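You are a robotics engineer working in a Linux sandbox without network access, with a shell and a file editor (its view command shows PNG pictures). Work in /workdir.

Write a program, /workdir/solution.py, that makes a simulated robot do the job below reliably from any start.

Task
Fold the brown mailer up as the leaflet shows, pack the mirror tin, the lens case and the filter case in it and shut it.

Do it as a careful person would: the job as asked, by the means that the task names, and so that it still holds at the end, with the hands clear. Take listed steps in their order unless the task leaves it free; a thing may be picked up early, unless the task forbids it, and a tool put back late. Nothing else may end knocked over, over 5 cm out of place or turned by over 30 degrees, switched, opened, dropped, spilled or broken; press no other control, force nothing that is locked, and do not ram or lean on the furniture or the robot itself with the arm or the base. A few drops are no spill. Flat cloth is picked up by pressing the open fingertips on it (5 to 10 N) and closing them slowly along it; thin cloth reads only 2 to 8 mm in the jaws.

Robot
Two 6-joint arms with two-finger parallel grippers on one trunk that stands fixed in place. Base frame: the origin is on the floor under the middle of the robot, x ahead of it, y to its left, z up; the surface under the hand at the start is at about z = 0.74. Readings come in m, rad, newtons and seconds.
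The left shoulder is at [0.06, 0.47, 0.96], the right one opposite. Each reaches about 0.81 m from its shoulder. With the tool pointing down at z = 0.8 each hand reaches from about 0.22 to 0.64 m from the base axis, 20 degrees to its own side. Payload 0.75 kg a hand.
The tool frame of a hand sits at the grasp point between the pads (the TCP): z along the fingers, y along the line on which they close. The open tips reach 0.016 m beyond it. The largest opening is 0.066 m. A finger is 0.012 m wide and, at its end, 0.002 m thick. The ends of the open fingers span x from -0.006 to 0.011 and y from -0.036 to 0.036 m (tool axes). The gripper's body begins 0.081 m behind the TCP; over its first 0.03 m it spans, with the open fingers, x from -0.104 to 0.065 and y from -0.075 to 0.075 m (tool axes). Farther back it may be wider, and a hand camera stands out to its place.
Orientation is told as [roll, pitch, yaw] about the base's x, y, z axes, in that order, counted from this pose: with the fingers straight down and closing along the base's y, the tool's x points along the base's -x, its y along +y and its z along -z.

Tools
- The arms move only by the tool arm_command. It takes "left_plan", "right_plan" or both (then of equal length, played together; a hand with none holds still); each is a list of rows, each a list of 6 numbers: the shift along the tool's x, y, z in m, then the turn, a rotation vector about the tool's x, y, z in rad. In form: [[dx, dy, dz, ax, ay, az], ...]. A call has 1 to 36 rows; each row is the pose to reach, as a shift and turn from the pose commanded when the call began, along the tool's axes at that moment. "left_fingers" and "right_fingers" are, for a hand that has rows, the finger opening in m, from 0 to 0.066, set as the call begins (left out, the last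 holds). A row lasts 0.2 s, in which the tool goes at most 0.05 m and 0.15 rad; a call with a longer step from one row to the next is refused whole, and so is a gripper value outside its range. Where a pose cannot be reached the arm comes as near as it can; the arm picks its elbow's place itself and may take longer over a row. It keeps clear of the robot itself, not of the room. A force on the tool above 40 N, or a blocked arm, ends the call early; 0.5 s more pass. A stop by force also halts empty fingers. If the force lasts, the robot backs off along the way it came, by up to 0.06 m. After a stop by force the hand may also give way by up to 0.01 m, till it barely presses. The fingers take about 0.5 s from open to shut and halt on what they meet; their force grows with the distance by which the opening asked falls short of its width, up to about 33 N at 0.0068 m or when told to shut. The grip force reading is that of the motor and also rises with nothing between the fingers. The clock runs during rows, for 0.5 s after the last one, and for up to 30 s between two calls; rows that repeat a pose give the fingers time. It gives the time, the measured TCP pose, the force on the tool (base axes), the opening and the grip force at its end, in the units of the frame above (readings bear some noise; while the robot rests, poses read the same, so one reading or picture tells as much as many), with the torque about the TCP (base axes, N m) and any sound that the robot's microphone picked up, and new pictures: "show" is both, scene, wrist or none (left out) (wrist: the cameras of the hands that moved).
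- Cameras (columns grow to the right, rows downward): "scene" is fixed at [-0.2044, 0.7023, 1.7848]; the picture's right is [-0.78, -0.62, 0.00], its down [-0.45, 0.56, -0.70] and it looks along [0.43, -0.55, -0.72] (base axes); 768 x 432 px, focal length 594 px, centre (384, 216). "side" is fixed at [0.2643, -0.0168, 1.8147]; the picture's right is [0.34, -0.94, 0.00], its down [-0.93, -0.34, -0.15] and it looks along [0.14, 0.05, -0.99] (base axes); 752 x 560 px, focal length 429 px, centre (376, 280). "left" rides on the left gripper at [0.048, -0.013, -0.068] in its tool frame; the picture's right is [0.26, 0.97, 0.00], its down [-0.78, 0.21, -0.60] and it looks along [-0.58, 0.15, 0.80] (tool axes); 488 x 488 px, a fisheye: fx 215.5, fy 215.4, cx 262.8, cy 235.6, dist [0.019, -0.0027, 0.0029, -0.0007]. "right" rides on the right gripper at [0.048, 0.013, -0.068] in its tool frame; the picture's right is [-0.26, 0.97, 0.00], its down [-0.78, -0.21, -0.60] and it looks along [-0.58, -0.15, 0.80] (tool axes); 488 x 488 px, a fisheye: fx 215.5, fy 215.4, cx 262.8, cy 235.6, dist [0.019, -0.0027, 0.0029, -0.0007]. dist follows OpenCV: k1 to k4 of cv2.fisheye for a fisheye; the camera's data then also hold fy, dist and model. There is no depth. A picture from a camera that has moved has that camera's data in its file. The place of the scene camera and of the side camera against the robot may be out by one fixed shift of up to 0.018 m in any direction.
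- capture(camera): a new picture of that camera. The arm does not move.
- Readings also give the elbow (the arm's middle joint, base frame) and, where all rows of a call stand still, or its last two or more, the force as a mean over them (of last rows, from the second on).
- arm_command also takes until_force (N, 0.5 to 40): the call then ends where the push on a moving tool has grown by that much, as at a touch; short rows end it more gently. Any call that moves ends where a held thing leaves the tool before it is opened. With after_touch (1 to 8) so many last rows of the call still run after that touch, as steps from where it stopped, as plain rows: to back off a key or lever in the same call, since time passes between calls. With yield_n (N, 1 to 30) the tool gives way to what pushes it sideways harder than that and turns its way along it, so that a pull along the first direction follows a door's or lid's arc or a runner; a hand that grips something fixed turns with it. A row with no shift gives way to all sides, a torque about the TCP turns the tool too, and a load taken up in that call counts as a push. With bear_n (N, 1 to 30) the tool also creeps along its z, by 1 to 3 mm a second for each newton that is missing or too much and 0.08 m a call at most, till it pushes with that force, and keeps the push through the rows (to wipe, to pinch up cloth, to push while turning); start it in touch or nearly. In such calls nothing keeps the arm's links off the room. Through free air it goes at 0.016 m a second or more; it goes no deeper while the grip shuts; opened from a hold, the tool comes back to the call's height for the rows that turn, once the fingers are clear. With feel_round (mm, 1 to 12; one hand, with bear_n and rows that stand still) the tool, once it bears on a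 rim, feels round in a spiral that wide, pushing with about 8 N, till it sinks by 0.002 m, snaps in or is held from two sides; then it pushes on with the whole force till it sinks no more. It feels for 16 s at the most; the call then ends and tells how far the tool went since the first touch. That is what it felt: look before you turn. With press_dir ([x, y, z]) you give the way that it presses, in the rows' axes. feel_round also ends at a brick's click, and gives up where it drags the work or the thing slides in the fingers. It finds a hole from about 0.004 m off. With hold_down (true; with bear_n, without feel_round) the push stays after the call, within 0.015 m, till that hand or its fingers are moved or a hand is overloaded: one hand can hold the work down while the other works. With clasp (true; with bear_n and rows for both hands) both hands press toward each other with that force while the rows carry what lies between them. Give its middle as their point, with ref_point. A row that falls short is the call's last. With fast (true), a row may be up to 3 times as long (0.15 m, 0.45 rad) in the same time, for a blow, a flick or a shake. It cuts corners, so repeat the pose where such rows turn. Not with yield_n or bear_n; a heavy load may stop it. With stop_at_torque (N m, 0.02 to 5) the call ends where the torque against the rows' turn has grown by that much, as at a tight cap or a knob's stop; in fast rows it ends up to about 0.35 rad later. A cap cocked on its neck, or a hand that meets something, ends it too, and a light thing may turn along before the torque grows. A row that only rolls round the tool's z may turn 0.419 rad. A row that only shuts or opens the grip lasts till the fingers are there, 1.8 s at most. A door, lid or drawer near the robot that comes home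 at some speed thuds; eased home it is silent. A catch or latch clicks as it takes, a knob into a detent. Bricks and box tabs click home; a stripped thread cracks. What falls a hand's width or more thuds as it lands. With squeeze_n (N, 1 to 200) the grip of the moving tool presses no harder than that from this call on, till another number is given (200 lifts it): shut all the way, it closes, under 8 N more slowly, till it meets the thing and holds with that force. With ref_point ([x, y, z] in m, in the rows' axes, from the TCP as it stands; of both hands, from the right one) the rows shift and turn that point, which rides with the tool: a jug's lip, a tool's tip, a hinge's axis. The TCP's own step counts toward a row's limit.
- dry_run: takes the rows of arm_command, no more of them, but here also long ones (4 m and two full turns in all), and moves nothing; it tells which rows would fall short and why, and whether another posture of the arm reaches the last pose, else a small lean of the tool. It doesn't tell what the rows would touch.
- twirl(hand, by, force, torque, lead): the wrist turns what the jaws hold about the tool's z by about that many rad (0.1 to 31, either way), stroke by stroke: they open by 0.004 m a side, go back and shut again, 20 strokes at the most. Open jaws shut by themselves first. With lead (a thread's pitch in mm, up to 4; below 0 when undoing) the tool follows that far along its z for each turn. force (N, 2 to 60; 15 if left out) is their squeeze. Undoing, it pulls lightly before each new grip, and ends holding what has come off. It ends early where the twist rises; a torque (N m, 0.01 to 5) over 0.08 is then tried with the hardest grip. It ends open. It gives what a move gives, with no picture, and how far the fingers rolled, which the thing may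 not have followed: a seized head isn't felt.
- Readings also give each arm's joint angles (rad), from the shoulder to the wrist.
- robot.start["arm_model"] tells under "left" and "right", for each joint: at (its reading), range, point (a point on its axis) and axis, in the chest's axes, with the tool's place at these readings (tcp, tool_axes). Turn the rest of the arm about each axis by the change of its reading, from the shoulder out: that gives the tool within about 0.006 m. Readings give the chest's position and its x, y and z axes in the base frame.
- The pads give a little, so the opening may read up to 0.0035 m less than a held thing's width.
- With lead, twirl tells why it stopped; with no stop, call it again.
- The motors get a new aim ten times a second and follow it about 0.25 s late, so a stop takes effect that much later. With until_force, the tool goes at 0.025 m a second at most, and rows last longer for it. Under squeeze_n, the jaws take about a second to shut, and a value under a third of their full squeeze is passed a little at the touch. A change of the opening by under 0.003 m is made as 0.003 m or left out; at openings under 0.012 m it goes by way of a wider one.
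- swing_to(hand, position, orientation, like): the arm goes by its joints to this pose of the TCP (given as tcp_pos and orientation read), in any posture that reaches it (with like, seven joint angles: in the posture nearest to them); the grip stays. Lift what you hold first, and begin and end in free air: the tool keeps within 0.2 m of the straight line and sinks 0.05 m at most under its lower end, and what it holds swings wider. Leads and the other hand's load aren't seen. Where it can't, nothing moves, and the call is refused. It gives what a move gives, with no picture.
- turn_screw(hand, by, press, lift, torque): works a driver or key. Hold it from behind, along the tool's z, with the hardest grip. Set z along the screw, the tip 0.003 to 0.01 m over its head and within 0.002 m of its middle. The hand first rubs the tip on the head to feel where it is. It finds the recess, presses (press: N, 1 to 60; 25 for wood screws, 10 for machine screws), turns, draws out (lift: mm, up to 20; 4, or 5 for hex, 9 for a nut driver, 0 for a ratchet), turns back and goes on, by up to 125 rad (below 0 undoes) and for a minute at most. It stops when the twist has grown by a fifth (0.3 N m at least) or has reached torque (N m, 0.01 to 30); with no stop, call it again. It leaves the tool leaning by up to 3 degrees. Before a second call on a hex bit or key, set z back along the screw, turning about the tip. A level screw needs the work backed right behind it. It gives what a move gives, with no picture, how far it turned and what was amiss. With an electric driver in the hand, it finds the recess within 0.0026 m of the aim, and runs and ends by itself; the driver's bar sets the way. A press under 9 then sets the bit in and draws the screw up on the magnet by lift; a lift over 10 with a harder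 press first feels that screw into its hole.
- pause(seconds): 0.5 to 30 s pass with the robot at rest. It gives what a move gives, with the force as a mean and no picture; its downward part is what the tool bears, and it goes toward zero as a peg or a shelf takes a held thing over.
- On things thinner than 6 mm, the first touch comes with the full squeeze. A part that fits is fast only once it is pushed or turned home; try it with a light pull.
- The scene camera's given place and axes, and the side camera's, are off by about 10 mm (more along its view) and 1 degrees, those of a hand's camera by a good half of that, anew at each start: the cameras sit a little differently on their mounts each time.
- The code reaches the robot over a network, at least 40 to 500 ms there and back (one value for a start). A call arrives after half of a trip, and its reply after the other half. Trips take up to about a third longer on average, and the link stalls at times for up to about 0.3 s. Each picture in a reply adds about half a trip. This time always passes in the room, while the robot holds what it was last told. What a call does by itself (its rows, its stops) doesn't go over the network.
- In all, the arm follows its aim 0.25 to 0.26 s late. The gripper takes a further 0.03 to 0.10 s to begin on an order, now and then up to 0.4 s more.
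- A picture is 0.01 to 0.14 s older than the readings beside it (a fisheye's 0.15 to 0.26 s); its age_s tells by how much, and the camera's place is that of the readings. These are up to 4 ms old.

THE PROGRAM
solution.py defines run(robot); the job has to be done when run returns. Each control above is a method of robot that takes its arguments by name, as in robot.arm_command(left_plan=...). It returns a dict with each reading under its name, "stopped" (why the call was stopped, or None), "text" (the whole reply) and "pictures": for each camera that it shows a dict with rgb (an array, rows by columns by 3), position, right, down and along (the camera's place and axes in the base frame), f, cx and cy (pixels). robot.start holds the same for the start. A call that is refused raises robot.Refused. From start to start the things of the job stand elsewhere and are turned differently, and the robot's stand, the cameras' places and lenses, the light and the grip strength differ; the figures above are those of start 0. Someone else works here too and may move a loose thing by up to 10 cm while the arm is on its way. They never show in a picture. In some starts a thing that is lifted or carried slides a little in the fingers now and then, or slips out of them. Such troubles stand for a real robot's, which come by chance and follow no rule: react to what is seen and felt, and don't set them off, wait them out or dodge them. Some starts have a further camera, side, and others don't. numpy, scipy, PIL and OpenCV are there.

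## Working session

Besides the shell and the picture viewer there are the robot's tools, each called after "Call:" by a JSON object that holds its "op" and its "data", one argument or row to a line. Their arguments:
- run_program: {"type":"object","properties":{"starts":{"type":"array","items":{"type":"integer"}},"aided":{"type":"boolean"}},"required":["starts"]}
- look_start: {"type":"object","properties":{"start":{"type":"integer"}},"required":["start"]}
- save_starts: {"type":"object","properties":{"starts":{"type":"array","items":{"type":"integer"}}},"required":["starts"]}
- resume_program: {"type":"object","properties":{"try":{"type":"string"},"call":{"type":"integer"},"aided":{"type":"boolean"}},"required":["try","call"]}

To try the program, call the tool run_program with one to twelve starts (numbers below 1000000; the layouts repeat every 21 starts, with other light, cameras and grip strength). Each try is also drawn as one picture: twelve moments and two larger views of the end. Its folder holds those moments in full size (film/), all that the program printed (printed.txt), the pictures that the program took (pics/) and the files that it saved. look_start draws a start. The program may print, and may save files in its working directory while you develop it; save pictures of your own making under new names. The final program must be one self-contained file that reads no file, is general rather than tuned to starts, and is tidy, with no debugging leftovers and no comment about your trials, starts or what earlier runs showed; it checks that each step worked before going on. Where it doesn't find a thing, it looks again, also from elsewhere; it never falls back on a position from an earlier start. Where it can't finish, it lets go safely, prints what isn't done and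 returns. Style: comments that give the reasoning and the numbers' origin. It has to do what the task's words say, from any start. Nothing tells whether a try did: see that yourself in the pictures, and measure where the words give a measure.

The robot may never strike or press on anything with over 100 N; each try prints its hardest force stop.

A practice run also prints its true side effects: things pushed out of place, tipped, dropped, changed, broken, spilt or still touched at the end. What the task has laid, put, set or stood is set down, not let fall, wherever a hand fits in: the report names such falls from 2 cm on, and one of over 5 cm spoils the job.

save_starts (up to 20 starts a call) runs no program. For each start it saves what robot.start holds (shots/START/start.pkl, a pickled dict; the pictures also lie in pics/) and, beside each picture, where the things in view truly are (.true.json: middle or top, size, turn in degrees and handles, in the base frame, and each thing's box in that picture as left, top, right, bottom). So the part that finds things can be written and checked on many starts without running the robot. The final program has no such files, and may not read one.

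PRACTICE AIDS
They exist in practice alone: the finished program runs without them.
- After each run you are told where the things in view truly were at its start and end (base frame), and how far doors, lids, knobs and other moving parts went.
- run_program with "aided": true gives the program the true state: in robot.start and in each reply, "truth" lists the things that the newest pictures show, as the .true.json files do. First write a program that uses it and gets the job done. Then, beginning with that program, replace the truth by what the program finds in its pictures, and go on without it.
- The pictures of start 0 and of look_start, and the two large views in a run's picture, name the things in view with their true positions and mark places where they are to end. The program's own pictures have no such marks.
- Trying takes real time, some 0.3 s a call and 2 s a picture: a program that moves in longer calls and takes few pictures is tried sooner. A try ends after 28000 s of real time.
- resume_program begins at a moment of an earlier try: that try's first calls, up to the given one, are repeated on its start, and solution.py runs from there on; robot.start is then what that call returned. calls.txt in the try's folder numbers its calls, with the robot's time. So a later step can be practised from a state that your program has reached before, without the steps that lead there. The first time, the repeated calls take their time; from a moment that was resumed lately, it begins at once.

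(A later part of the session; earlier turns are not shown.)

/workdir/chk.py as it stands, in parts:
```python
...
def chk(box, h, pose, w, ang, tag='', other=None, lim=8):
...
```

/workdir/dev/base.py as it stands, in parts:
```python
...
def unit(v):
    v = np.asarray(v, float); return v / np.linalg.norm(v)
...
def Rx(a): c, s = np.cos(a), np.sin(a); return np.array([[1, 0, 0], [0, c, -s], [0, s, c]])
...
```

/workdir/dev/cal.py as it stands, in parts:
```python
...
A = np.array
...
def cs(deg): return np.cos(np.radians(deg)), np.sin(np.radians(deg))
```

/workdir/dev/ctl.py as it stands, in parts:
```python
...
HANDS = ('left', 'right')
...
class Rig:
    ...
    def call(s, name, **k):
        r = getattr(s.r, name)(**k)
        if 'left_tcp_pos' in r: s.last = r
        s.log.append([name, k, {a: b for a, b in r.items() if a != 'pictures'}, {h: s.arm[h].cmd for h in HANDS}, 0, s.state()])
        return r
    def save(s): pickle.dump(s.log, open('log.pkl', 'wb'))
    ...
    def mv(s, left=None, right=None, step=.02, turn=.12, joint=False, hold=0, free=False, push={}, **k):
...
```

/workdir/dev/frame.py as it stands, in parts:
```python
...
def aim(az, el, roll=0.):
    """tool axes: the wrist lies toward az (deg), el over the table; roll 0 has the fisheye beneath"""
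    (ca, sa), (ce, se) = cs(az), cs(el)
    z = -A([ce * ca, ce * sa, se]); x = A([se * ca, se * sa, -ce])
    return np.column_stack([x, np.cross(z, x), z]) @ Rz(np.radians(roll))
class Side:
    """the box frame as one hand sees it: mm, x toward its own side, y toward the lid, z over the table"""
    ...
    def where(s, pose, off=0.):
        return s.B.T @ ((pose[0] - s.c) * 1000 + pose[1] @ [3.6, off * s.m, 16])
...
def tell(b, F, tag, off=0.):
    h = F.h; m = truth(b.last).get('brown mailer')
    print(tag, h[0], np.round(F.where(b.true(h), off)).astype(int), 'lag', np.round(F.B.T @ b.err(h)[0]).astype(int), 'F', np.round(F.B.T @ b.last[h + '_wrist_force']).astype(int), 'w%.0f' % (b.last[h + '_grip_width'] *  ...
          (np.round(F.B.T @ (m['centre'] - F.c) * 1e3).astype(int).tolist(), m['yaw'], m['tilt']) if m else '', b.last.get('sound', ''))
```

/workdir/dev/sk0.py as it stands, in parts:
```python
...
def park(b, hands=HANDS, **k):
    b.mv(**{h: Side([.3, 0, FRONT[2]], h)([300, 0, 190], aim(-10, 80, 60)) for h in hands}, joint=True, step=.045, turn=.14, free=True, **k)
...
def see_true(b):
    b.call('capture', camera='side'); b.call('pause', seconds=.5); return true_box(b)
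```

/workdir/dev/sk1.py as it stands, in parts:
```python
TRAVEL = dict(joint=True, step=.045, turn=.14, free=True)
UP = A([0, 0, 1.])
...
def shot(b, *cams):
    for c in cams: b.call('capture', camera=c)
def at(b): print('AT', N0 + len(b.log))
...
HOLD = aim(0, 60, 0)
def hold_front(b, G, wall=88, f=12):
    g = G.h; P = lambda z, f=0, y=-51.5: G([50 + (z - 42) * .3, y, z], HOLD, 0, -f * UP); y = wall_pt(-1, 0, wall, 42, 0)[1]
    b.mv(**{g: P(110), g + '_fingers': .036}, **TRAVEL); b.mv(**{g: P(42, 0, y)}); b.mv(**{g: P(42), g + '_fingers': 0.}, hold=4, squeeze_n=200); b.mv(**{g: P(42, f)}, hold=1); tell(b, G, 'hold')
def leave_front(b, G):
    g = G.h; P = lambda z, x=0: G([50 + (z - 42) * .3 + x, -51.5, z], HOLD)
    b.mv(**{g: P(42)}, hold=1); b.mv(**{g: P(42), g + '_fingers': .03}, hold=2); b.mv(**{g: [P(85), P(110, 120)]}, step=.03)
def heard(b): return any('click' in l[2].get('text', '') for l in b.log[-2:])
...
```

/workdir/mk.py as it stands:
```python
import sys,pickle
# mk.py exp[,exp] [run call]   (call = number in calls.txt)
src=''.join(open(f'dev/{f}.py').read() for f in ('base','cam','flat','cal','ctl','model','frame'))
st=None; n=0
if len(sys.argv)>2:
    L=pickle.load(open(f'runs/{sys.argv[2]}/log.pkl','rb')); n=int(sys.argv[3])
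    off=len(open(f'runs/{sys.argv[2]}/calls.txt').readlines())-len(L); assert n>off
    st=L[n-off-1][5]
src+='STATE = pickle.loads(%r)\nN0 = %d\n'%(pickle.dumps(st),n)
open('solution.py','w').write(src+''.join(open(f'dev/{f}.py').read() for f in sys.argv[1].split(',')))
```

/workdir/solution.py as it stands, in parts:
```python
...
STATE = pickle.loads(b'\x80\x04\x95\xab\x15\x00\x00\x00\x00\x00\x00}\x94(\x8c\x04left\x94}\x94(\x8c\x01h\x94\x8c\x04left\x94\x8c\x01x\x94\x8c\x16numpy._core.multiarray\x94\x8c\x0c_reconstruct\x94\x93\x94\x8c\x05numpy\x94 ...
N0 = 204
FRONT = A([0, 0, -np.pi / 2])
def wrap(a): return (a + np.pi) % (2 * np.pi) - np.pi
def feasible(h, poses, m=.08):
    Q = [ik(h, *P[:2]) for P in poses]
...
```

```bash
cd /workdir
cat > dev/sk2.py <<'E'
def lid_pt(x, phi, s, d=0.):
    """s along the lid from its hinge, d off its inner face"""
    c, n = cs(phi); return A([x, 51.5 - s * n - d * c, 59.2 + s * c - d * n])
def flap_pt(x, phi, tau, r, d=0.):
    c, n = cs(phi + tau); return lid_pt(x, phi, 99.9) + A([0, -r * n - d * c, r * c - d * n])
def tuck(b, F, phi=0, top=122):
    h = F.h; P = lambda tau, x=60, ph=phi: F(flap_pt(x, ph, tau, 33), Rx(np.radians(ph + tau)) @ aim(0, 0, 0))
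    b.mv(**{h: P(0, 160), h + '_fingers': .04}, **TRAVEL); b.mv(**{h: P(0)}); b.mv(**{h: P(0), h + '_fingers': 0.}, hold=4, squeeze_n=200); tell(b, F, 'grip')
    for T in (range(10, 61, 10), np.linspace(70, top, 6)): b.mv(**{h: [P(t) for t in T]}); tell(b, F, 'fold')
    b.mv(**{h: [P(t) for t in (105, 90, 75, 62)]}); b.mv(**{h: P(62), h + '_fingers': .024}, hold=2); b.mv(**{h: P(62, 150)}); tell(b, F, 'tuck')
def wing_pose(F, phi, a, w, rho=33., f=0.):
    c, s = cs(a); gap = np.interp(a, (-30, 25, 60, 130, 170), (14, 5, 2, 1.5, 1.5))
    return F(lid_pt(82.2 + rho * c + gap * s, phi, 48, rho * s - gap * c), Rx(np.radians(phi)) @ aim(0, 15, 0), w / 2, f * A([-s, -c, 0]))
def wing(b, F, phi=0, top=155):
    h = F.h; w = 54; P = lambda a, f=0: wing_pose(F, phi, a, w, f=f); S = P(-20)
    out = lambda P, d, z=0: (P[0] - P[1][:, 2] * d + UP * z, P[1])
    b.mv(**{h: out(S, .05), h + '_fingers': w / 1000}, **TRAVEL); b.mv(**{h: S})
    for T in ((10, 30, 50), (70, 90, 110), (130, top)): b.mv(**{h: [P(a, 2) for a in T]}, step=.01); tell(b, F, 'wing', w / 2)
    b.mv(**{h: [P(130), P(110), P(90), P(70), out(P(60), .05)]}, step=.012); tell(b, F, 'free')
def wedge(F, phi, tau, rf=33., rl=35., x=25., f=(0, 0, 0)):
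    """front tip on the flap, rear tip on the lid: pose and opening"""
    a, c = flap_pt(x, phi, tau, rf, -1.5), lid_pt(x, phi, 99.9 - rl, -1.5); y = unit(a - c)
    return F((a + c) / 2, Rx(np.arctan2(-y[2], -y[1])) @ aim(0, 90, 0), 0, f), np.linalg.norm(a - c)
E
cat > t23.py <<'E'
exec(open('chk.py').read()); exec(open('dev/sk1.py').read()); exec(open('dev/sk2.py').read())
box=[.38,0,-np.pi/2]; F=Side(box,'right'); G=Side(box,'left')
base=dict(back=90,front=90,fearR=89,bearR=89,fearL=89,bearL=89,outerL=90,topL=84,innerL=96,outerR=90,topR=84,innerR=96); H=G([50,-51.5,42],HOLD)
for tau in (0,60,90,122):
    chk(box,'right',F(flap_pt(60,0,tau,33), Rx(np.radians(tau)) @ aim(0, 0, 0)),3,dict(base,tuck=tau),('tuck',tau),(H,3))
for a in (-20,30,90,155):
    chk(box,'right',wing_pose(F,0,a,54),54,dict(base,tuck=57,wingR=max(a,0)),('wing',a),(H,3))
for phi,tau in ((0,57),(5,90),(10,118),(30,118),(45,118),(60,118),(68,116)):
    P,w=wedge(F,phi,tau); chk(box,'right',P,w,dict(base,lid=phi,tuck=tau,wingR=80 if phi<20 else 90,wingL=80 if phi<20 else 90),('wedge',phi,tau,round(w)),(H,3))
    chk(box,'left',H,3,dict(base,lid=phi,tuck=tau,wingR=90,wingL=90),'   holder')
E
python3 t23.py
```

```text
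('tuck', 0) [ 0.5  0.6  1.8  2.   1.3 -2.5] f+/tuck 0@0, f-/tuck -0@0, fish/wingR 8@78, hands 108
('tuck', 60) [0.5 0.6 1.9 2.  1.3 2.6] f+/tuck 0@0, f-/tuck -0@0, fish/wingR 8@78, hands 91
('tuck', 90) [0.5 0.7 1.9 2.  1.3 2. ] f+/tuck -0@0, f+/wingR 7@73, f-/tuck 0@0, fish/wingR 8@78, hands 93
('tuck', 122) [0.5 0.7 1.9 2.  1.3 1.5] f+/tuck -0@0, f+/wingR -1@53, f-/tuck 0@0, hands 104
('wing', -20) [ 0.3  0.8  1.7  1.7  1.1 -2.4] f+/wingR 8@30, hands 180
('wing', 30) [ 0.4  0.7  1.8  1.7  1.1 -2.5] f+/wingR 1@0, hands 166
('wing', 90) [ 0.5  0.7  1.9  1.8  1.1 -2.5] f+/wingR -1@0, hands 137
('wing', 155) [ 0.5  0.7  1.7  1.8  1.1 -2.5] f+/wingR -1@-0, hands 124
('wedge', 0, 57, 61) UNREACH f+/tuck -0@-0, f-/lid -0@0, hands 66
   holder [ 0.9  0.5  1.8  0.8  0.5 -1.4] f+/front 0@-0, f-/front -0@-0, rail/tuck 7@129, rail/wingL -1@102
('wedge', 5, 90, 50) UNREACH f+/tuck -0@-0, f-/lid -0@0, hands 55
   holder [ 0.9  0.5  1.8  0.8  0.5 -1.4] f+/front 0@-0, f-/front -0@-0, rail/tuck -1@111, rail/wingL -1@102
('wedge', 10, 118, 38) UNREACH f+/tuck 0@0, f-/lid -0@0, hands 39
   holder [ 0.9  0.5  1.8  0.8  0.5 -1.4] f+/front 0@-0, f+/wingL 6@89, f-/front -0@-0, rail/tuck -1@97, rail/wingL -1@102
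('wedge', 30, 118, 38) [ 0.9  0.8  0.9  0.1  1.5 -0.6] f+/tuck -0@-0, f-/lid -0@-0, hands 9
   holder [ 0.9  0.5  1.8  0.8  0.5 -1.4] f+/front 0@-0, f+/tuck -1@66, f+/wingL -1@73, f-/front -0@-0, rail/lid -1@97, rail/tuck -1@97, rail/wingL -0@97
('wedge', 45, 118, 38) [ 1.   0.7  1.2 -0.2  1.1 -0.5] f+/tuck -0@0, f-/lid 0@0, hands 1
   holder [ 0.9  0.5  1.8  0.8  0.5 -1.4] f+/front 0@-0, f+/lid -1@84, f+/tuck -1@59, f+/wingL -1@46, f-/front -0@-0, rail/lid 4@97, rail/tuck 7@97, rail/wingL 7@97
('wedge', 60, 118, 38) [ 1.1  0.7  1.4 -0.5  0.9 -0.1] f+/tuck 0@0, f-/lid -0@0, hands 0
   holder [ 0.9  0.5  1.8  0.8  0.5 -1.4] f+/front 0@-0, f+/lid -1@59, f+/tuck -1@46, f+/wingL -1@46, f-/front -0@-0
('wedge', 68, 116, 39) [ 1.2  0.7  1.5 -0.7  0.9  0.1] f+/front 7@4, f+/tuck 0@0, f-/lid -0@-0, hands 1
   holder [ 0.9  0.5  1.8  0.8  0.5 -1.4] f+/front 0@-0, f+/lid -1@46, f+/tuck -1@46, f+/wingL -1@46, f-/front -0@-0
```

```bash
cd /workdir && cat > dev/sk2.py <<'E'
def lid_pt(x, phi, s, d=0.):
    """s along the lid from its hinge, d off its inner face"""
    c, n = cs(phi); return A([x, 51.5 - s * n - d * c, 59.2 + s * c - d * n])
def flap_pt(x, phi, tau, r, d=0.):
    c, n = cs(phi + tau); return lid_pt(x, phi, 99.9) + A([0, -r * n - d * c, r * c - d * n])
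CORNER = aim(3, 42, 0)
def hold_corner(b, G, f=14):
    g = G.h; P = lambda z, f=0, x=0: G([86 + x, -36, z], CORNER, 0, -f * UP)
    b.mv(**{g: P(100, 0, 50), g + '_fingers': 0.}, **TRAVEL); b.mv(**{g: [P(72), P(64), P(64, f)]}, step=.012, hold=1); tell(b, G, 'hold')
def leave_corner(b, G):
    b.mv(**{G.h: [G([86, -36, 64], CORNER), G([90, -36, 78], CORNER), G([170, -36, 110], CORNER)]})
def tuck_pose(F, phi, tau, x=60): return F(flap_pt(x, phi, tau, 33), Rx(np.radians(phi + tau)) @ aim(0, 12, 0))
def tuck(b, F, phi=0, top=122):
    h = F.h; P = lambda *a: tuck_pose(F, phi, *a)
    b.mv(**{h: P(0, 160), h + '_fingers': .04}, **TRAVEL); b.mv(**{h: P(0)}); b.mv(**{h: P(0), h + '_fingers': 0.}, hold=4, squeeze_n=200); tell(b, F, 'grip')
    for T in (range(10, 61, 10), np.linspace(70, top, 6)): b.mv(**{h: [P(t) for t in T]}); tell(b, F, 'fold')
    b.mv(**{h: [P(t) for t in (105, 90, 75, 62)]}); b.mv(**{h: P(62), h + '_fingers': .024}, hold=2); b.mv(**{h: P(62, 150)}); tell(b, F, 'tuck')
def wing_pose(F, phi, a, w, rho=33., f=0.):
    c, s = cs(a); gap = np.interp(a, (-30, 25, 60, 130, 170), (14, 5, 2, 1.5, 1.5))
    return F(lid_pt(82.2 + rho * c + gap * s, phi, 48, rho * s - gap * c), Rx(np.radians(phi)) @ aim(0, 15, 0), w / 2, f * A([-s, -c, 0]))
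def wing(b, F, phi=0, top=155):
    h = F.h; w = 54; P = lambda a, f=0: wing_pose(F, phi, a, w, f=f); S = P(-20)
    out = lambda P, d, z=0: (P[0] - P[1][:, 2] * d + UP * z, P[1])
    b.mv(**{h: out(S, .05), h + '_fingers': w / 1000}, **TRAVEL); b.mv(**{h: S})
    for T in ((10, 30, 50), (70, 90, 110), (130, top)): b.mv(**{h: [P(a, 2) for a in T]}, step=.01); tell(b, F, 'wing', w / 2)
    b.mv(**{h: [P(130), P(110), P(90), P(70), out(P(60), .05)]}, step=.012); tell(b, F, 'free')
LEAN = aim(0, 66, 0)
def shut_pose(F, phi, tau, w, f=0., drag=0., r=32., gap=3.):
    """the front finger's tip on the flap"""
    c, n = cs(phi + tau); tilt = np.interp(phi + tau, (130, 182), (0, 22))
    return F(flap_pt(25, phi, tau, r, -gap), Rx(np.radians(tilt)) @ LEAN, w / 2, f * A([0, -c, -n]) + drag * A([0, -n, c]))
def lid_pose(F, phi, w, f=0., s=62.):
    """the rear finger's tip on the lid"""
    return F(lid_pt(25, phi, s, -3), Rx(np.radians(np.interp(phi, (66, 80), (22, 0)))) @ LEAN, -w / 2, -f * UP)
E
cat > t23.py <<'E'
exec(open('chk.py').read()); exec(open('dev/sk1.py').read()); exec(open('dev/sk2.py').read())
box=[.38,0,-np.pi/2]; F=Side(box,'right'); G=Side(box,'left')
base=dict(back=90,front=90,fearR=89,bearR=89,fearL=89,bearL=89,outerL=90,topL=84,innerL=96,outerR=90,topR=84,innerR=96); H=G([86,-36,63],CORNER)
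for tau in (0,60,122):
    chk(box,'right',tuck_pose(F,0,tau),3,dict(base,tuck=tau),('tuck',tau),(H,3))
for phi,tau in ((0,57),(0,85),(25,90),(45,92),(50,118),(60,118),(67,116)):
    P=shut_pose(F,phi,tau,46); chk(box,'right',P,46,dict(base,lid=phi,tuck=tau,wingR=80 if phi<20 else 90,wingL=80 if phi<20 else 90),('shut',phi,tau),(H,3))
    if phi in(0,45,67): chk(box,'left',H,3,dict(base,lid=phi,tuck=tau,wingR=90,wingL=75 if phi<20 else 90),'   holder')
print(F.where(P,-23), lid_pt(25,67,62,-3))
for phi in (68,75,90): chk(box,'right',lid_pose(F,phi,60),60,dict(base,lid=phi,tuck=np.interp(phi,(68,90),(106,90)),wingR=90,wingL=90),('lid',phi),(H,3))
E
python3 t23.py
```

```text
('tuck', 0) [ 0.5  0.5  1.8  1.8  1.1 -2.3] f+/tuck 0@0, f-/tuck -0@0, hands 171
('tuck', 60) [0.6 0.5 2.1 2.2 1.1 2.5] f+/tuck -0@0, f-/tuck -0@0, hands 166
('tuck', 122) [0.6 0.8 2.  2.3 1.4 1.3] f+/tuck -0@0, f+/wingR 3@69, f-/tuck 0@-0, hands 166
('shut', 0, 57) [ 0.8  0.6  1.1  0.3  1.1 -0.9] f+/tuck -1@-0, hands 125
   holder [ 0.7  0.5  2.   1.5  0.7 -2.3] f+/fearL 4@-0, f+/outerL 1@2, f+/topL -1@-0, f+/innerL 0@-0, f-/fearL 3@-0, f-/outerL 1@2, f-/topL -1@-0, f-/innerL 1@-0
('shut', 0, 85) [ 0.8  0.6  1.2  0.3  1.1 -0.9] f+/tuck -1@-0, hands 124
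   holder [ 0.7  0.5  2.   1.5  0.7 -2.3] f+/fearL 4@-0, f+/outerL 1@2, f+/topL -1@-0, f+/innerL 0@-0, f-/fearL 3@-0, f-/outerL 1@2, f-/topL -1@-0, f-/innerL 1@-0
('shut', 25, 90) [ 0.8  0.5  1.4  0.4  0.9 -0.9] f+/tuck -0@-0, f-/lid 7@-0, hands 100
('shut', 45, 92) [ 0.9  0.5  1.6  0.3  0.7 -0.9] f+/tuck 0@0, f-/lid -1@-0, hands 83
   holder [ 0.7  0.5  2.   1.5  0.7 -2.3] f+/fearL 4@-0, f+/wingL 2@6, f+/outerL 1@2, f+/topL -1@-0, f+/innerL 0@-0, f-/fearL 3@-0, f-/wingL 6@10, f-/outerL 1@2, f-/topL -1@-0, f-/innerL 1@-0
('shut', 50, 118) [ 1.   0.5  1.7  0.1  0.5 -0.7] f+/tuck 1@-0, f-/lid 6@-0, hands 78
('shut', 60, 118) [ 1.   0.5  1.7 -0.1  0.4 -0.5] f+/tuck 1@-0, f-/lid 3@-0, hands 76
('shut', 67, 116) [ 1.   0.5  1.8 -0.2  0.3 -0.4] f+/front 8@2, f+/tuck 1@0, f-/lid -0@-0, hands 75
   holder [ 0.7  0.5  2.   1.5  0.7 -2.3] f+/tuck 6@0, f+/fearL 4@-0, f+/wingL -1@0, f+/outerL 1@2, f+/topL -1@-0, f+/innerL 0@-0, f-/tuck 6@0, f-/fearL 3@-0, f-/wingL 2@0, f-/outerL 1@2, f-/topL -1@-0, f-/innerL 1@-0
[25.      0.8709 83.3528] [25.     -4.3991 86.1868]
('lid', 68) [ 1.   0.5  1.8 -0.1  0.3 -0.5] f-/lid -0@-0, hands 75
('lid', 75) [ 1.   0.5  1.7  0.3  0.5 -0.9] f-/lid -0@0, hands 74
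('lid', 90) [ 0.9  0.6  1.6  0.4  0.6 -1. ] f-/lid -0@-0, hands 74
```

```bash
cd /workdir && sed -i 's/aim(0, 12, 0))/aim(0, 12, 180))/; s/G(\[86 + x, -36, z\]/G([88 + x, -40, z]/; s/\[P(72), P(64), P(64, f)\]/[P(73), P(65), P(65, f)]/; s/G(\[86, -36, 64\], CORNER), G(\[90, -36, 78\]/G([88, -40, 65], CORNER), G([92, -40, 80]/' dev/sk2.py && python3 t23.py | head -3
cat > dev/e.py <<'E'
def run(robot):
    b = Rig(robot, STATE); see = lambda: see_true(b)
    def sides():
        box = see(); S = {h: Side(box, h) for h in HANDS}; S['right'].c[2] -= .002; return S['left'], S['right']
    try:
        G, F = sides(); hold_corner(b, G); tuck(b, F); at(b); wing(b, F); leave_corner(b, G); park(b); at(b)
        F, G = sides(); hold_corner(b, G); wing(b, F); at(b); h = F.h; w = 46
        P = lambda *a, **k: shut_pose(F, *a, **k)
        b.mv(**{h: [F([170, 10, 215], LEAN), P(0, 15, w, gap=12)], h + '_fingers': w / 1000}, **TRAVEL)
        for W in ([(0, 57, 0, 0), (0, 72, 1, 0), (3, 86, 2, .5)], [(14, 90, 2.5, .8), (25, 90, 2.5, .8)], [(35, 92, 2.5, .8), (45, 95, 3, .8)], [(48, 106, 4, 1), (50, 118, 5, 2)], [(55, 118, 5, 2), (60, 118, 5, 2)], [(67, 116, 4.5, 2)]):
            b.mv(**{h: [P(p, t, w, f, d) for p, t, f, d in W]}, step=.008); tell(b, F, 'shut%d' % W[-1][0], w / 2)
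        at(b)
        b.mv(**{h: lid_pose(F, 69, 60, 3), h + '_fingers': .06}, hold=2); tell(b, F, 'open', -30)
        b.mv(**{h: [lid_pose(F, p, 60, f) for p, f in ((75, 4), (82, 4), (88, 5), (90, 8))]}, step=.006); tell(b, F, 'down', -30); at(b)
        b.mv(**{h: lid_pose(F, 90, 60, 8)}, hold=10); b.mv(**{h: [lid_pose(F, 90, 60), F([25, -40, 130], LEAN)]}); tell(b, F, 'up', -30)
        leave_corner(b, G); park(b); b.call('pause', seconds=5); shot(b, 'side', 'scene'); b.call('pause', seconds=.5); tell(b, F, 'end')
        print([l for r in b.log for l in r[2].get('text', '').split('\n') if 'heard' in l])
    finally: b.save()
E
python3 mk.py sk0,sk1,sk2,e 045_start9 237
```

```text
('tuck', 0) [0.5 0.6 1.8 1.8 1.1 0.8] f+/tuck -0@0, f-/tuck 0@-0, hands 171
('tuck', 60) [ 0.6  0.5  2.   2.2  1.1 -0.6] f+/tuck -0@-0, f-/tuck -0@-0, hands 166
('tuck', 122) [ 0.6  0.8  2.   2.3  1.4 -1.8] f+/tuck 0@-0, f-/tuck -0@-0, f-/wingR -0@66, hands 166
```

Call:
{"op": "resume_program", "data": {
  "try": "045_start9",
  "call": 237,
  "aided": true
}}

```text
start 9: the program crashed; ended at 531 s after 35 calls; force stops 1, the hardest at 44 N; side effects: optics mailer flap is still touched; picture: runs/046_start9/film.png
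truly, at the start (base frame, m): brown mailer middle [0.367, 0.065, 0.741], turned -97.0 degrees; mirror tin middle [0.365, 0.356, 0.748], turned 42.0 degrees; brown mailer inside top [0.371, 0.064, 0.743], turned -97.0 degrees; lens case middle [0.554, 0.258, 0.748], turned -77.0 degrees; filter case middle [0.257, -0.204, 0.748], turned 59.0 degrees; brown mailer right wall top middle [0.349, -0.089, 0.741], turned to -0.0 degrees (shut 90.0, open 0.0); brown mailer right outer wall middle [0.352, -0.057, 0.741], turned to -0.0 degrees (shut 90.0, open 0.0); brown mailer right inner wall middle [0.345, -0.12, 0.741], turned to -0.0 degrees (shut 90.0, open 0.0); brown mailer right front ear middle [0.275, -0.037, 0.741], turned to -0.0 degrees (shut 90.0, open 0.0); brown mailer right back ear middle [0.432, -0.056, 0.741], turned to 0.0 degrees (shut 90.0, open 0.0); brown mailer right lid wing middle [0.513, -0.056, 0.741], turned to 0.0 degrees (shut 90.0, open 0.0); brown mailer front wall middle [0.287, 0.074, 0.741], turned to 0.0 degrees (shut 90.0, open 0.0); brown mailer back wall middle [0.447, 0.055, 0.741], turned to -0.0 degrees (shut 90.0, open 0.0); brown mailer left inner wall middle [0.389, 0.25, 0.741], turned to -0.0 degrees (shut 90.0, open 0.0); brown mailer left wall top middle [0.385, 0.219, 0.741], turned to -0.0 degrees (shut 90.0, open 0.0); brown mailer lid middle [0.525, 0.046, 0.741], turned to -0.0 degrees (shut 90.0, open 0.0)
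truly, at the end (base frame, m): brown mailer middle [0.378, 0.012, 0.742], turned -65.0 degrees; mirror tin middle [0.365, 0.356, 0.748], turned 42.0 degrees; brown mailer inside top [0.382, 0.014, 0.743], turned -65.0 degrees; lens case middle [0.554, 0.258, 0.748], turned -77.0 degrees; filter case middle [0.362, -0.379, 0.748], turned 21.0 degrees; brown mailer right wall top middle [0.416, -0.07, 0.799], turned to 95.9 degrees (shut 90.0, open 0.0); brown mailer right front ear middle [0.389, -0.082, 0.769], turned to 89.4 degrees (shut 90.0, open 0.0); brown mailer tuck flap middle [0.36, 0.004, 0.881], turned to 78.8 degrees (shut 90.0, open 0.0); brown mailer right lid wing middle [0.424, -0.065, 0.835], turned to 69.4 degrees (shut 90.0, open 0.0); brown mailer right inner wall middle [0.414, -0.067, 0.771], turned to 83.4 degrees (shut 90.0, open 0.0); brown mailer right outer wall middle [0.417, -0.073, 0.771], turned to 89.5 degrees (shut 90.0, open 0.0); brown mailer lid middle [0.403, 0.023, 0.844], turned to 26.0 degrees (shut 90.0, open 0.0); brown mailer right back ear middle [0.441, -0.058, 0.769], turned to 89.4 degrees (shut 90.0, open 0.0); brown mailer front wall middle [0.331, -0.01, 0.77], turned to 89.9 degrees (shut 90.0, open 0.0); brown mailer left lid wing middle [0.358, 0.116, 0.843], turned to 5.8 degrees (shut 90.0, open 0.0); brown mailer back wall middle [0.424, 0.033, 0.771], turned to 91.3 degrees (shut 90.0, open 0.0)
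truly, parts that move: brown mailer right wall top turns from 90 (shut) to 0 (open) degrees: -0 at the start, -0 to 96.4 on the way, 95.9 at the end; brown mailer right outer wall turns from 90 (shut) to 0 (open) degrees: -0 at the start, -0 to 90.4 on the way, 89.5 at the end; brown mailer right inner wall turns from 90 (shut) to 0 (open) degrees: -0 at the start, -0 to 96.8 on the way, 83.4 at the end; brown mailer right front ear turns from 90 (shut) to 0 (open) degrees: -0 at the start, -0 to 90.1 on the way, 89.4 at the end; brown mailer right back ear turns from 90 (shut) to 0 (open) degrees: 0 at the start, 0 to 90.1 on the way, 89.4 at the end; brown mailer right lid wing turns from 90 (shut) to 0 (open) degrees: 0 at the start, 0 to 135.7 on the way, 69.4 at the end; brown mailer front wall turns from 90 (shut) to 0 (open) degrees: 0 at the start, 0 to 91.1 on the way, 89.9 at the end; brown mailer back wall turns from 90 (shut) to 0 (open) degrees: -0 at the start, -0 to 91.3 on the way, 91.3 at the end
 rbe=90 riw=97 rlw=116 rwt=82 ([1, 2, 5], -85.0, 1) 
wing r [ 55  39 108] lag [2 3 1] F [ 4 -4  2] w54 lbe=90 lfe=90 liw=93 low=90 lwt=86 l=1 rbe=90 riw=97 rlw=136 rwt=82 ([-3, 10, 4], -79.0, 0) 
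free r [149  50 120] lag [ 0 -1  0] F [-3  5 -3] w54 fw=90 lbe=90 lfe=90 liw=93 low=90 lwt=86 rbe=90 rlw=70 row=90 rwt=82 ([-3, 10, 4], -79.0, 0) 
AT 257
hold r [ 86 -41  65] lag [-2 -1  0] F [ 3 -1 16] w0 bw=90 fw=90 lwt=86 l=2 rbe=90 rfe=90 riw=97 rlw=70 row=90 rwt=82 tf=59 ([0, 0, 3], -79.0, 0) 
wing l [107  31 107] lag [2 3 0] F [ 1  6 -3] w54 fw=90 lbe=90 llw=19 low=90 lwt=86 rbe=90 rfe=90 riw=96 rlw=70 row=90 rwt=83 ([3, -4, 2], -76.0, 1) 
wing l [ 73  24 109] lag [1 4 1] F [ 4 -1  2] w54 fw=90 lbe=90 llw=11 lwt=86 l=6 rbe=90 rfe=90 riw=96 rlw=70 row=90 rwt=83 ([7, -17, 2], -68.0, 0) 
wing l [ 53  39 109] lag [1 3 2] F [ 6 -4  3] w54 bw=91 fw=90 llw=12 l=4 rbe=90 rfe=90 riw=96 rlw=70 row=90 rwt=83 tf=59 ([7, -15, 2], -69.0, 0) 
free l [148  51 119] lag [ 0  0 -1] F [-2  3 -3] w54 fw=90 lbe=89 llw=6 lwt=86 l=4 rbe=90 rfe=90 riw=96 rlw=70 row=90 rwt=83 ([9, -21, 1], -66.0, 0) 
AT 267
shut3 l [ 24  13 164] lag [-1 -2  1] F [-6  4  2] w46 bw=91 fw=90 llw=6 l=5 rbe=90 rfe=90 riw=96 rlw=70 row=90 rwt=83 tf=59 ([9, -22, 1], -65.0, 0) 
shut25 l [ 19 -19 154] lag [-5  2 15] F [-9  4  7] w46 fw=90 llw=6 lwt=86 l=24 rbe=89 rfe=89 riw=87 rlw=70 row=90 rwt=92 tf=59 ([9, -22, 1], -65.0, 0) 
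shut45 l [ 18 -25 150] lag [-5 17 43] F [ 0  6 24] w45 fw=90 llw=6 lwt=86 l=27 rbe=89 rfe=89 riw=83 rlw=70 row=89 rwt=96 tf=72 ([9, -22, 1], -65.0, 0) 
Traceback (most recent call last):
  File "solution.py", line 609, in run
    b.mv(**{h: [P(p, t, w, f, d) for p, t, f, d in W]}, step=.008); tell(b, F, 'shut%d' % W[-1][0], w / 2)
    ~~~~^^^^^^^^^^^^^^^^^^^^^^^^^^^^^^^^^^^^^^^^^^^^^^^^^^^^^^^^^^
  File "solution.py", line 319, in mv
    r = s.play(P, k)
  File "solution.py", line 341, in play
    if odd or r['stopped']: s.save(); raise RuntimeError('%d %s %s' % (len(s.log), odd, r['stopped']))
                                      ^^^^^^^^^^^^^^^^^^^^^^^^^^^^^^^^^^^^^^^^^^^^^^^^^^^^^^^^^^^^^^^^
RuntimeError: 35 [] stopped in row 2 (left hand): the force on the tool passed its limit at 44 N (the readings are from after the stop); the commanded pose is now the measured one
```

```bash
cd /workdir && head -9 runs/046_start9/printed.txt
```

```text
hold l [ 87 -40  65] lag [-1  0  0] F [ 2 -2 16] w0 bw=90 fw=90 lbe=90 lfe=90 liw=93 low=90 lwt=86 l=1 rwt=82 tf=-1 ([0, 0, 1], -85.0, 0) 
grip r [ 59  52 194] lag [-1  0  2] F [ 1 -4  2] w2 bw=90 fw=90 lbe=90 lfe=90 liw=93 low=90 lwt=86 rlw=7 ([0, 1, 3], -85.0, 0) 
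fold r [ 57  20 178] lag [-3 -2  2] F [-1 -1  3] w2 fw=90 lbe=90 lfe=90 liw=93 low=90 lwt=86 l=4 rlw=7 rwt=82 tf=54 ([-1, 3, 3], -84.0, 0) 
fold r [ 58  21 142] lag [-2 -2  1] F [ 0 -5  4] w2 fw=90 lbe=90 lfe=90 liw=93 low=90 lwt=86 l=4 rlw=4 rwt=82 tf=117 ([-1, 3, 3], -83.0, 0) 
tuck r [149  22 176] lag [-1  0  1] F [-1  4 -4] w24 bw=90 fw=90 lbe=90 lfe=90 liw=93 low=90 lwt=86 l=3 rlw=6 rwt=82 ([-1, 3, 3], -83.0, 0) 
AT 249
wing r [107  30 107] lag [ 2  2 -1] F [ 2  7 -3] w54 lbe=90 lfe=90 liw=93 low=90 lwt=86 rbe=90 riw=97 rlw=39 row=90 rwt=82 ([1, 1, 4], -85.0, 1) 
wing r [ 74  24 107] lag [2 4 0] F [ 4 -4  1] w54 lbe=90 lfe=90 liw=93 low=90 lwt=86 l=4 rbe=90 riw=97 rlw=116 rwt=82 ([1, 2, 5], -85.0, 1) 
wing r [ 55  39 108] lag [2 3 1] F [ 4 -4  2] w54 lbe=90 lfe=90 liw=93 low=90 lwt=86 l=1 rbe=90 riw=97 rlw=136 rwt=82 ([-3, 10, 4], -79.0, 0) 
```

View /workdir/runs/046_start9/film.png

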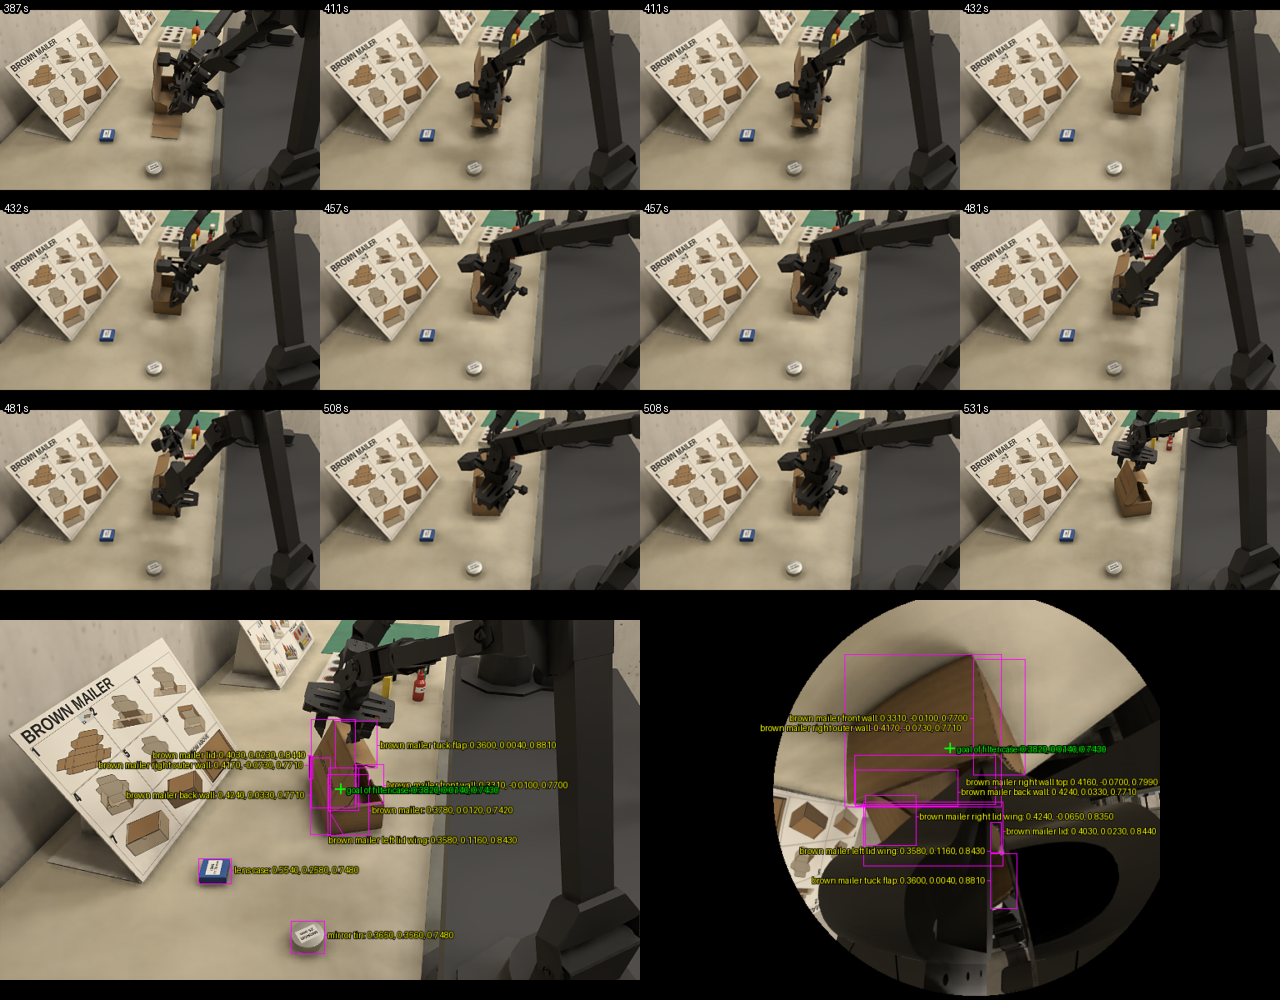

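```bash
cd /workdir
python3 - <<'E'
s=open('dev/sk1.py').read()
s=s.replace("def hold_front(b, G, wall=88, f=12):","def hold_front(b, G, wall=88, f=12, x=50):").replace("G([50 + (z - 42) * .3, y, z]","G([x + (z - 42) * .3, y, z]")
s=s.replace("def leave_front(b, G):\n    g = G.h; P = lambda z, x=0: G([50 + (z - 42) * .3 + x, -51.5, z], HOLD)","def leave_front(b, G, x=50):\n    g = G.h; P = lambda z, y=0: G([x + (z - 42) * .3, -51.5 + y, z], HOLD)").replace("[P(85), P(110, 120)]","[P(72), P(75, -30), G([170, -75, 110], HOLD)]")
s=s.replace("b.mv(**{g: P(110), g + '_fingers': .036}, **TRAVEL); b.mv(**{g: P(42, 0, y)})","b.mv(**{g: [G([170, -80, 110], HOLD), P(76, 0, -80)], g + '_fingers': .03}, **TRAVEL); b.mv(**{g: [P(70, 0, y), P(42, 0, y)]})")
open('dev/sk1.py','w').write(s)
s=open('dev/sk2.py').read()
s=s.replace("G([88 + x, -40, z]","G([92 + x, -12, z]").replace("G([88, -40, 65], CORNER), G([92, -40, 80]","G([92, -12, 65], CORNER), G([96, -12, 80]").replace("f=14):","f=20):")
s=s.replace("""    b.mv(**{h: [P(130), P(110), P(90), P(70), out(P(60), .05)]}, step=.012); tell(b, F, 'free')""","""    C = F(lid_pt(55, phi, 48, 1.5), Rx(np.radians(phi)) @ aim(0, 15, 0)); b.mv(**{h: C, h + '_fingers': .002}, step=.007, hold=12, squeeze_n=15); tell(b, F, 'pinch')
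    b.mv(**{h: [C, C, P(130), P(110), P(90), out(P(80), .06)], h + '_fingers': w / 1000}, step=.012, squeeze_n=200); tell(b, F, 'free')""")
s=s.replace("flap_pt(25, phi","flap_pt(-20, phi").replace("lid_pt(25, phi","lid_pt(-20, phi")
open('dev/sk2.py','w').write(s)
E
cat > t23.py <<'E'
exec(open('chk.py').read()); exec(open('dev/sk1.py').read()); exec(open('dev/sk2.py').read())
box=[.38,0,-np.pi/2]; F=Side(box,'right'); G=Side(box,'left')
base=dict(back=90,front=90,fearR=89,bearR=89,fearL=89,bearL=89,outerL=90,topL=84,innerL=96,outerR=90,topR=84,innerR=96); H=G([-35,-51.5,42],HOLD)
chk(box,'left',H,3,dict(base,tuck=59,wingL=90,wingR=90),'holder'); chk(box,'left',G([-26,-51.5,72],HOLD),30,dict(base,tuck=59,wingL=90,wingR=90),'holder up')
for a in (30,90,155): chk(box,'right',wing_pose(F,0,a,54),54,dict(base,tuck=57,wingR=max(a,0)),('wing',a),(H,3))
H=G([92,-12,65],CORNER)
for phi,tau in ((0,57),(45,92),(50,118),(67,116)):
    P=shut_pose(F,phi,tau,46); chk(box,'right',P,46,dict(base,lid=phi,tuck=tau,wingR=90,wingL=90),('shut',phi,tau),(H,3))
    if phi in(0,45,67): chk(box,'left',H,3,dict(base,lid=phi,tuck=tau,wingR=90,wingL=90),'   holder')
E
python3 t23.py
```

```text
holder [ 1.   0.7  1.5  0.6  0.6 -1. ] f+/front 0@-0, f-/front -0@-0, rail/tuck 2@129
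holder up [ 1.   0.6  1.5  0.5  0.6 -1. ] rail/tuck -1@115
('wing', 30) [ 0.4  0.7  1.8  1.7  1.1 -2.5] f+/wingR 1@0, hands 101
('wing', 90) [ 0.5  0.7  1.9  1.8  1.1 -2.5] f+/wingR -1@0, hands 68
('wing', 155) [ 0.5  0.7  1.7  1.8  1.1 -2.5] f+/wingR -1@-0, hands 48
('shut', 0, 57) [ 0.8  0.8  0.9  0.3  1.2 -0.8] f+/tuck -1@-0, hands 84
   holder [ 0.6  0.5  2.   1.4  0.7 -2.2] f+/outerL 2@-0, f+/topL 2@-0, f+/innerL 6@-0, f-/outerL 2@-0, f-/topL 2@-0, f-/innerL 6@-0
('shut', 45, 92) [ 1.   0.6  1.4  0.3  0.8 -0.8] f+/tuck 0@0, f-/lid -1@-0, hands 51
   holder [ 0.6  0.5  2.   1.4  0.7 -2.2] f+/wingL 5@0, f+/outerL 2@-0, f+/topL 2@-0, f+/innerL 6@-0, f-/wingL 5@0, f-/outerL 2@-0, f-/topL 2@-0, f-/innerL 6@-0
('shut', 50, 118) [ 1.   0.6  1.5  0.   0.6 -0.6] f+/tuck 1@-0, f-/lid 6@-0, hands 44
('shut', 67, 116) [ 1.1  0.6  1.6 -0.3  0.4 -0.4] f+/front 8@2, f+/tuck 1@0, f-/lid -0@-0, hands 43
   holder [ 0.6  0.5  2.   1.4  0.7 -2.2] f+/wingL 5@0, f+/outerL 2@-0, f+/topL 2@-0, f+/innerL 6@-0, f-/wingL 5@0, f-/outerL 2@-0, f-/topL 2@-0, f-/innerL 6@-0
```

```bash
cd /workdir && python3 - <<'E'
s=open('dev/sk2.py').read()
s=s.replace("def tuck_pose(F, phi, tau, x=60): return F(flap_pt(x, phi, tau, 33)","def tuck_pose(F, phi, tau, x=62): return F(flap_pt(x, phi, tau, 35)").replace("top=122","top=106").replace("np.linspace(70, top, 6)","np.linspace(70, top, 4)").replace("(105, 90, 75, 62)]}); b.mv(**{h: P(62), h + '_fingers': .024}, hold=2); b.mv(**{h: P(62, 150)})","(90, 75, 62, 52)]}); b.mv(**{h: P(52), h + '_fingers': .024}, hold=2); b.mv(**{h: P(52, 150)})")
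open('dev/sk2.py','w').write(s)
E
cat > dev/e.py <<'E'
def run(robot):
    b = Rig(robot, STATE); see = lambda: see_true(b)
    def sides():
        box = see(); S = {h: Side(box, h) for h in HANDS}; S['right'].c[2] -= .002; return S['left'], S['right']
    try:
        G, F = sides(); hold_front(b, G, 90, 18, -35); wing(b, F); leave_front(b, G, -35); park(b); at(b)
        F, G = sides(); hold_front(b, G, 90, 18, -35); wing(b, F); leave_front(b, G, -35); park(b); at(b)
        F, G = sides(); hold_corner(b, G); tuck(b, F); at(b)
    finally: b.save()
E
python3 mk.py sk0,sk1,sk2,e 045_start9 237
```

```text
(no output)
```

Call:
{"op": "resume_program", "data": {
  "try": "045_start9",
  "call": 237,
  "aided": true
}}

```text
start 9: the program ran to its end; ended at 552 s after 46 calls; force stops 0; side effects: optics mailer right side is still touched; picture: runs/047_start9/film.png
truly, at the start (base frame, m): brown mailer middle [0.367, 0.065, 0.741], turned -97.0 degrees; mirror tin middle [0.365, 0.356, 0.748], turned 42.0 degrees; brown mailer inside top [0.371, 0.064, 0.743], turned -97.0 degrees; lens case middle [0.554, 0.258, 0.748], turned -77.0 degrees; filter case middle [0.257, -0.204, 0.748], turned 59.0 degrees; brown mailer right wall top middle [0.349, -0.089, 0.741], turned to -0.0 degrees (shut 90.0, open 0.0); brown mailer right outer wall middle [0.352, -0.057, 0.741], turned to -0.0 degrees (shut 90.0, open 0.0); brown mailer right inner wall middle [0.345, -0.12, 0.741], turned to -0.0 degrees (shut 90.0, open 0.0); brown mailer right front ear middle [0.275, -0.037, 0.741], turned to -0.0 degrees (shut 90.0, open 0.0); brown mailer right back ear middle [0.432, -0.056, 0.741], turned to 0.0 degrees (shut 90.0, open 0.0);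 brown mailer right lid wing middle [0.513, -0.056, 0.741], turned to 0.0 degrees (shut 90.0, open 0.0); brown mailer front wall middle [0.287, 0.074, 0.741], turned to 0.0 degrees (shut 90.0, open 0.0); brown mailer back wall middle [0.447, 0.055, 0.741], turned to -0.0 degrees (shut 90.0, open 0.0); brown mailer left inner wall middle [0.389, 0.25, 0.741], turned to -0.0 degrees (shut 90.0, open 0.0); brown mailer left wall top middle [0.385, 0.219, 0.741], turned to -0.0 degrees (shut 90.0, open 0.0); brown mailer lid middle [0.525, 0.046, 0.741], turned to -0.0 degrees (shut 90.0, open 0.0)
truly, at the end (base frame, m): brown mailer middle [0.395, 0.011, 0.741], turned -87.0 degrees; mirror tin middle [0.365, 0.356, 0.748], turned 42.0 degrees; brown mailer inside top [0.399, 0.011, 0.743], turned -87.0 degrees; lens case middle [0.554, 0.258, 0.748], turned -77.0 degrees; filter case middle [0.362, -0.379, 0.748], turned 21.0 degrees; brown mailer right wall top middle [0.401, -0.078, 0.8], turned to 81.7 degrees (shut 90.0, open 0.0); brown mailer right outer wall middle [0.401, -0.082, 0.771], turned to 90.4 degrees (shut 90.0, open 0.0); brown mailer right inner wall middle [0.401, -0.075, 0.772], turned to 97.5 degrees (shut 90.0, open 0.0); brown mailer right lid wing middle [0.429, -0.068, 0.849], turned to 92.9 degrees (shut 90.0, open 0.0); brown mailer right back ear middle [0.43, -0.077, 0.769], turned to 90.0 degrees (shut 90.0, open 0.0); brown mailer left lid wing middle [0.419, 0.093, 0.849], turned to 93.4 degrees (shut 90.0, open 0.0); brown mailer front wall middle [0.344, 0.008, 0.77], turned to 89.8 degrees (shut 90.0, open 0.0); brown mailer lid middle [0.445, 0.014, 0.849], turned to 2.4 degrees (shut 90.0, open 0.0); brown mailer back wall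 middle [0.447, 0.014, 0.771], turned to 89.8 degrees (shut 90.0, open 0.0); brown mailer left wall top middle [0.39, 0.101, 0.8], turned to 86.1 degrees (shut 90.0, open 0.0); brown mailer tuck flap middle [0.423, 0.013, 0.915], turned to 49.2 degrees (shut 90.0, open 0.0)
truly, parts that move: brown mailer right wall top turns from 90 (shut) to 0 (open) degrees: -0 at the start, -0 to 82.5 on the way, 81.7 at the end; brown mailer right outer wall turns from 90 (shut) to 0 (open) degrees: -0 at the start, -0 to 90.4 on the way, 90.4 at the end; brown mailer right inner wall turns from 90 (shut) to 0 (open) degrees: -0 at the start, -0 to 97.5 on the way, 97.5 at the end; brown mailer right front ear turns from 90 (shut) to 0 (open) degrees: -0 at the start, -0 to -0 on the way, -0 at the end; brown mailer right back ear turns from 90 (shut) to 0 (open) degrees: 0 at the start, 0 to 90 on the way, 90 at the end; brown mailer right lid wing turns from 90 (shut) to 0 (open) degrees: 0 at the start, 0 to 172 on the way, 92.9 at the end; brown mailer front wall turns from 90 (shut) to 0 (open) degrees: 0 at the start, 0 to 91.3 on the way, 89.8 at the end; brown mailer back wall turns from 90 (shut) to 0 (open) degrees: -0 at the start, -0 to 91.3 on the way, 89.8 at the end
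hold l [-33 -54  41] lag [ 2 -2 -1] F [-8  3  9] w2 bw=90 fw=90 lfe=89 liw=93 lwt=86 l=1 rbe=89 riw=97 rlw=7 row=90 rwt=82 ([4, -1, 2], -85.0, 0) 
wing r [107  30 106] lag [ 1  2 -1] F [ 1  8 -4] w54 bw=91 fw=91 lfe=90 liw=93 lwt=86 l=6 rbe=90 riw=97 rlw=29 row=90 rwt=82 ([-5, -1, 5], -85.0, 1) 
wing r [ 75  24 107] lag [2 4 0] F [ 6 -4  1] w54 bw=91 fw=91 lfe=90 liw=93 l=3 rbe=90 riw=97 rlw=109 row=90 rwt=82 tf=-1 ([-5, -1, 5], -85.0, 2) 
wing r [ 54  38 109] lag [1 2 1] F [ 4 -6  4] w55 bw=89 fw=90 lfe=89 liw=93 l=-1 rbe=89 riw=97 rlw=153 row=90 rwt=82 tf=-1 ([-6, 0, 3], -85.0, 0) 
pinch r [ 54  49 106] lag [-1 -1 -1] F [0 2 0] w5 bw=89 fw=90 lfe=89 liw=93 rbe=89 riw=97 rlw=172 row=90 rwt=82 tf=-1 ([-6, 0, 4], -85.0, 0) 
free r [147  46 123] lag [0 0 0] F [-1  5 -4] w54 bw=89 fw=90 lfe=89 liw=93 lwt=86 l=1 rbe=89 riw=97 rlw=93 row=90 rwt=82 ([-6, 0, 4], -85.0, 0) 
AT 254
hold r [-35 -52  43] lag [0 0 1] F [-7  4 11] w2 bw=89 fw=90 lfe=89 liw=93 low=90 lwt=86 l=1 riw=97 row=90 rwt=82 ([1, 1, 4], -84.0, 0) 
wing l [108  31 107] lag [3 2 0] F [ 2  6 -3] w54 bw=91 fw=91 lfe=90 liw=93 llw=23 low=90 lwt=86 l=6 riw=97 row=90 rwt=82 ([-2, 1, 4], -85.0, 2) 
wing l [ 75  25 107] lag [3 5 0] F [ 6 -2  2] w54 bw=91 fw=91 lfe=90 liw=93 llw=114 low=90 lwt=86 l=5 riw=97 rwt=82 tf=-1 ([-3, 1, 3], -85.0, 2) 
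wing l [ 55  38 108] lag [2 2 1] F [ 4 -4  2] w55 bw=89 fw=90 lfe=89 liw=93 llw=153 low=90 lwt=86 riw=97 rwt=82 tf=-1 ([-4, 1, 1], -85.0, 0) 
pinch l [ 55  49 108] lag [ 0 -1  0] F [-2  1  0] w5 bw=90 fw=90 lfe=89 liw=93 llw=172 low=90 lwt=86 riw=97 rwt=82 tf=-1 ([-4, 1, 2], -85.0, 0) 
free l [147  47 121] lag [-1  0 -2] F [-2  4 -3] w54 bw=90 fw=90 lfe=89 liw=93 llw=93 low=90 lwt=86 l=1 riw=97 row=90 rwt=82 ([-4, 1, 2], -85.0, 0) 
AT 271
hold r [ 92 -12  63] lag [ 0  0 -2] F [ 4 -2 18] w0 bw=90 fw=90 llw=93 lwt=86 l=1 rbe=90 riw=97 rlw=93 row=90 rwt=82 tf=-1 ([0, 0, 3], -85.0, 0) 
grip l [ 61  53 196] lag [-1  1  2] F [0 2 3] w2 bw=90 fw=90 llw=93 lwt=86 rbe=90 riw=97 rlw=93 row=90 rwt=82 ([0, 0, 1], -85.0, 0) 
fold l [ 60  18 179] lag [-2 -3  2] F [ 2 -1  3] w2 bw=89 fw=90 llw=93 lwt=86 l=5 rbe=90 riw=98 rlw=93 row=90 rwt=82 tf=53 ([1, 3, 2], -86.0, 0) 
fold l [ 60  15 150] lag [-2 -3  1] F [ 4 -6  5] w2 fw=90 liw=93 llw=93 lwt=86 l=4 rbe=90 riw=98 rlw=93 row=90 rwt=82 tf=99 ([1, 3, 2], -87.0, 0) 
tuck l [148  25 181] lag [-2  1  0] F [-1  3 -2] w24 bw=90 fw=90 llw=93 lwt=86 l=2 rbe=90 riw=98 rlw=93 row=90 rwt=82 tf=49 ([1, 3, 1], -87.0, 0) 
AT 283
```

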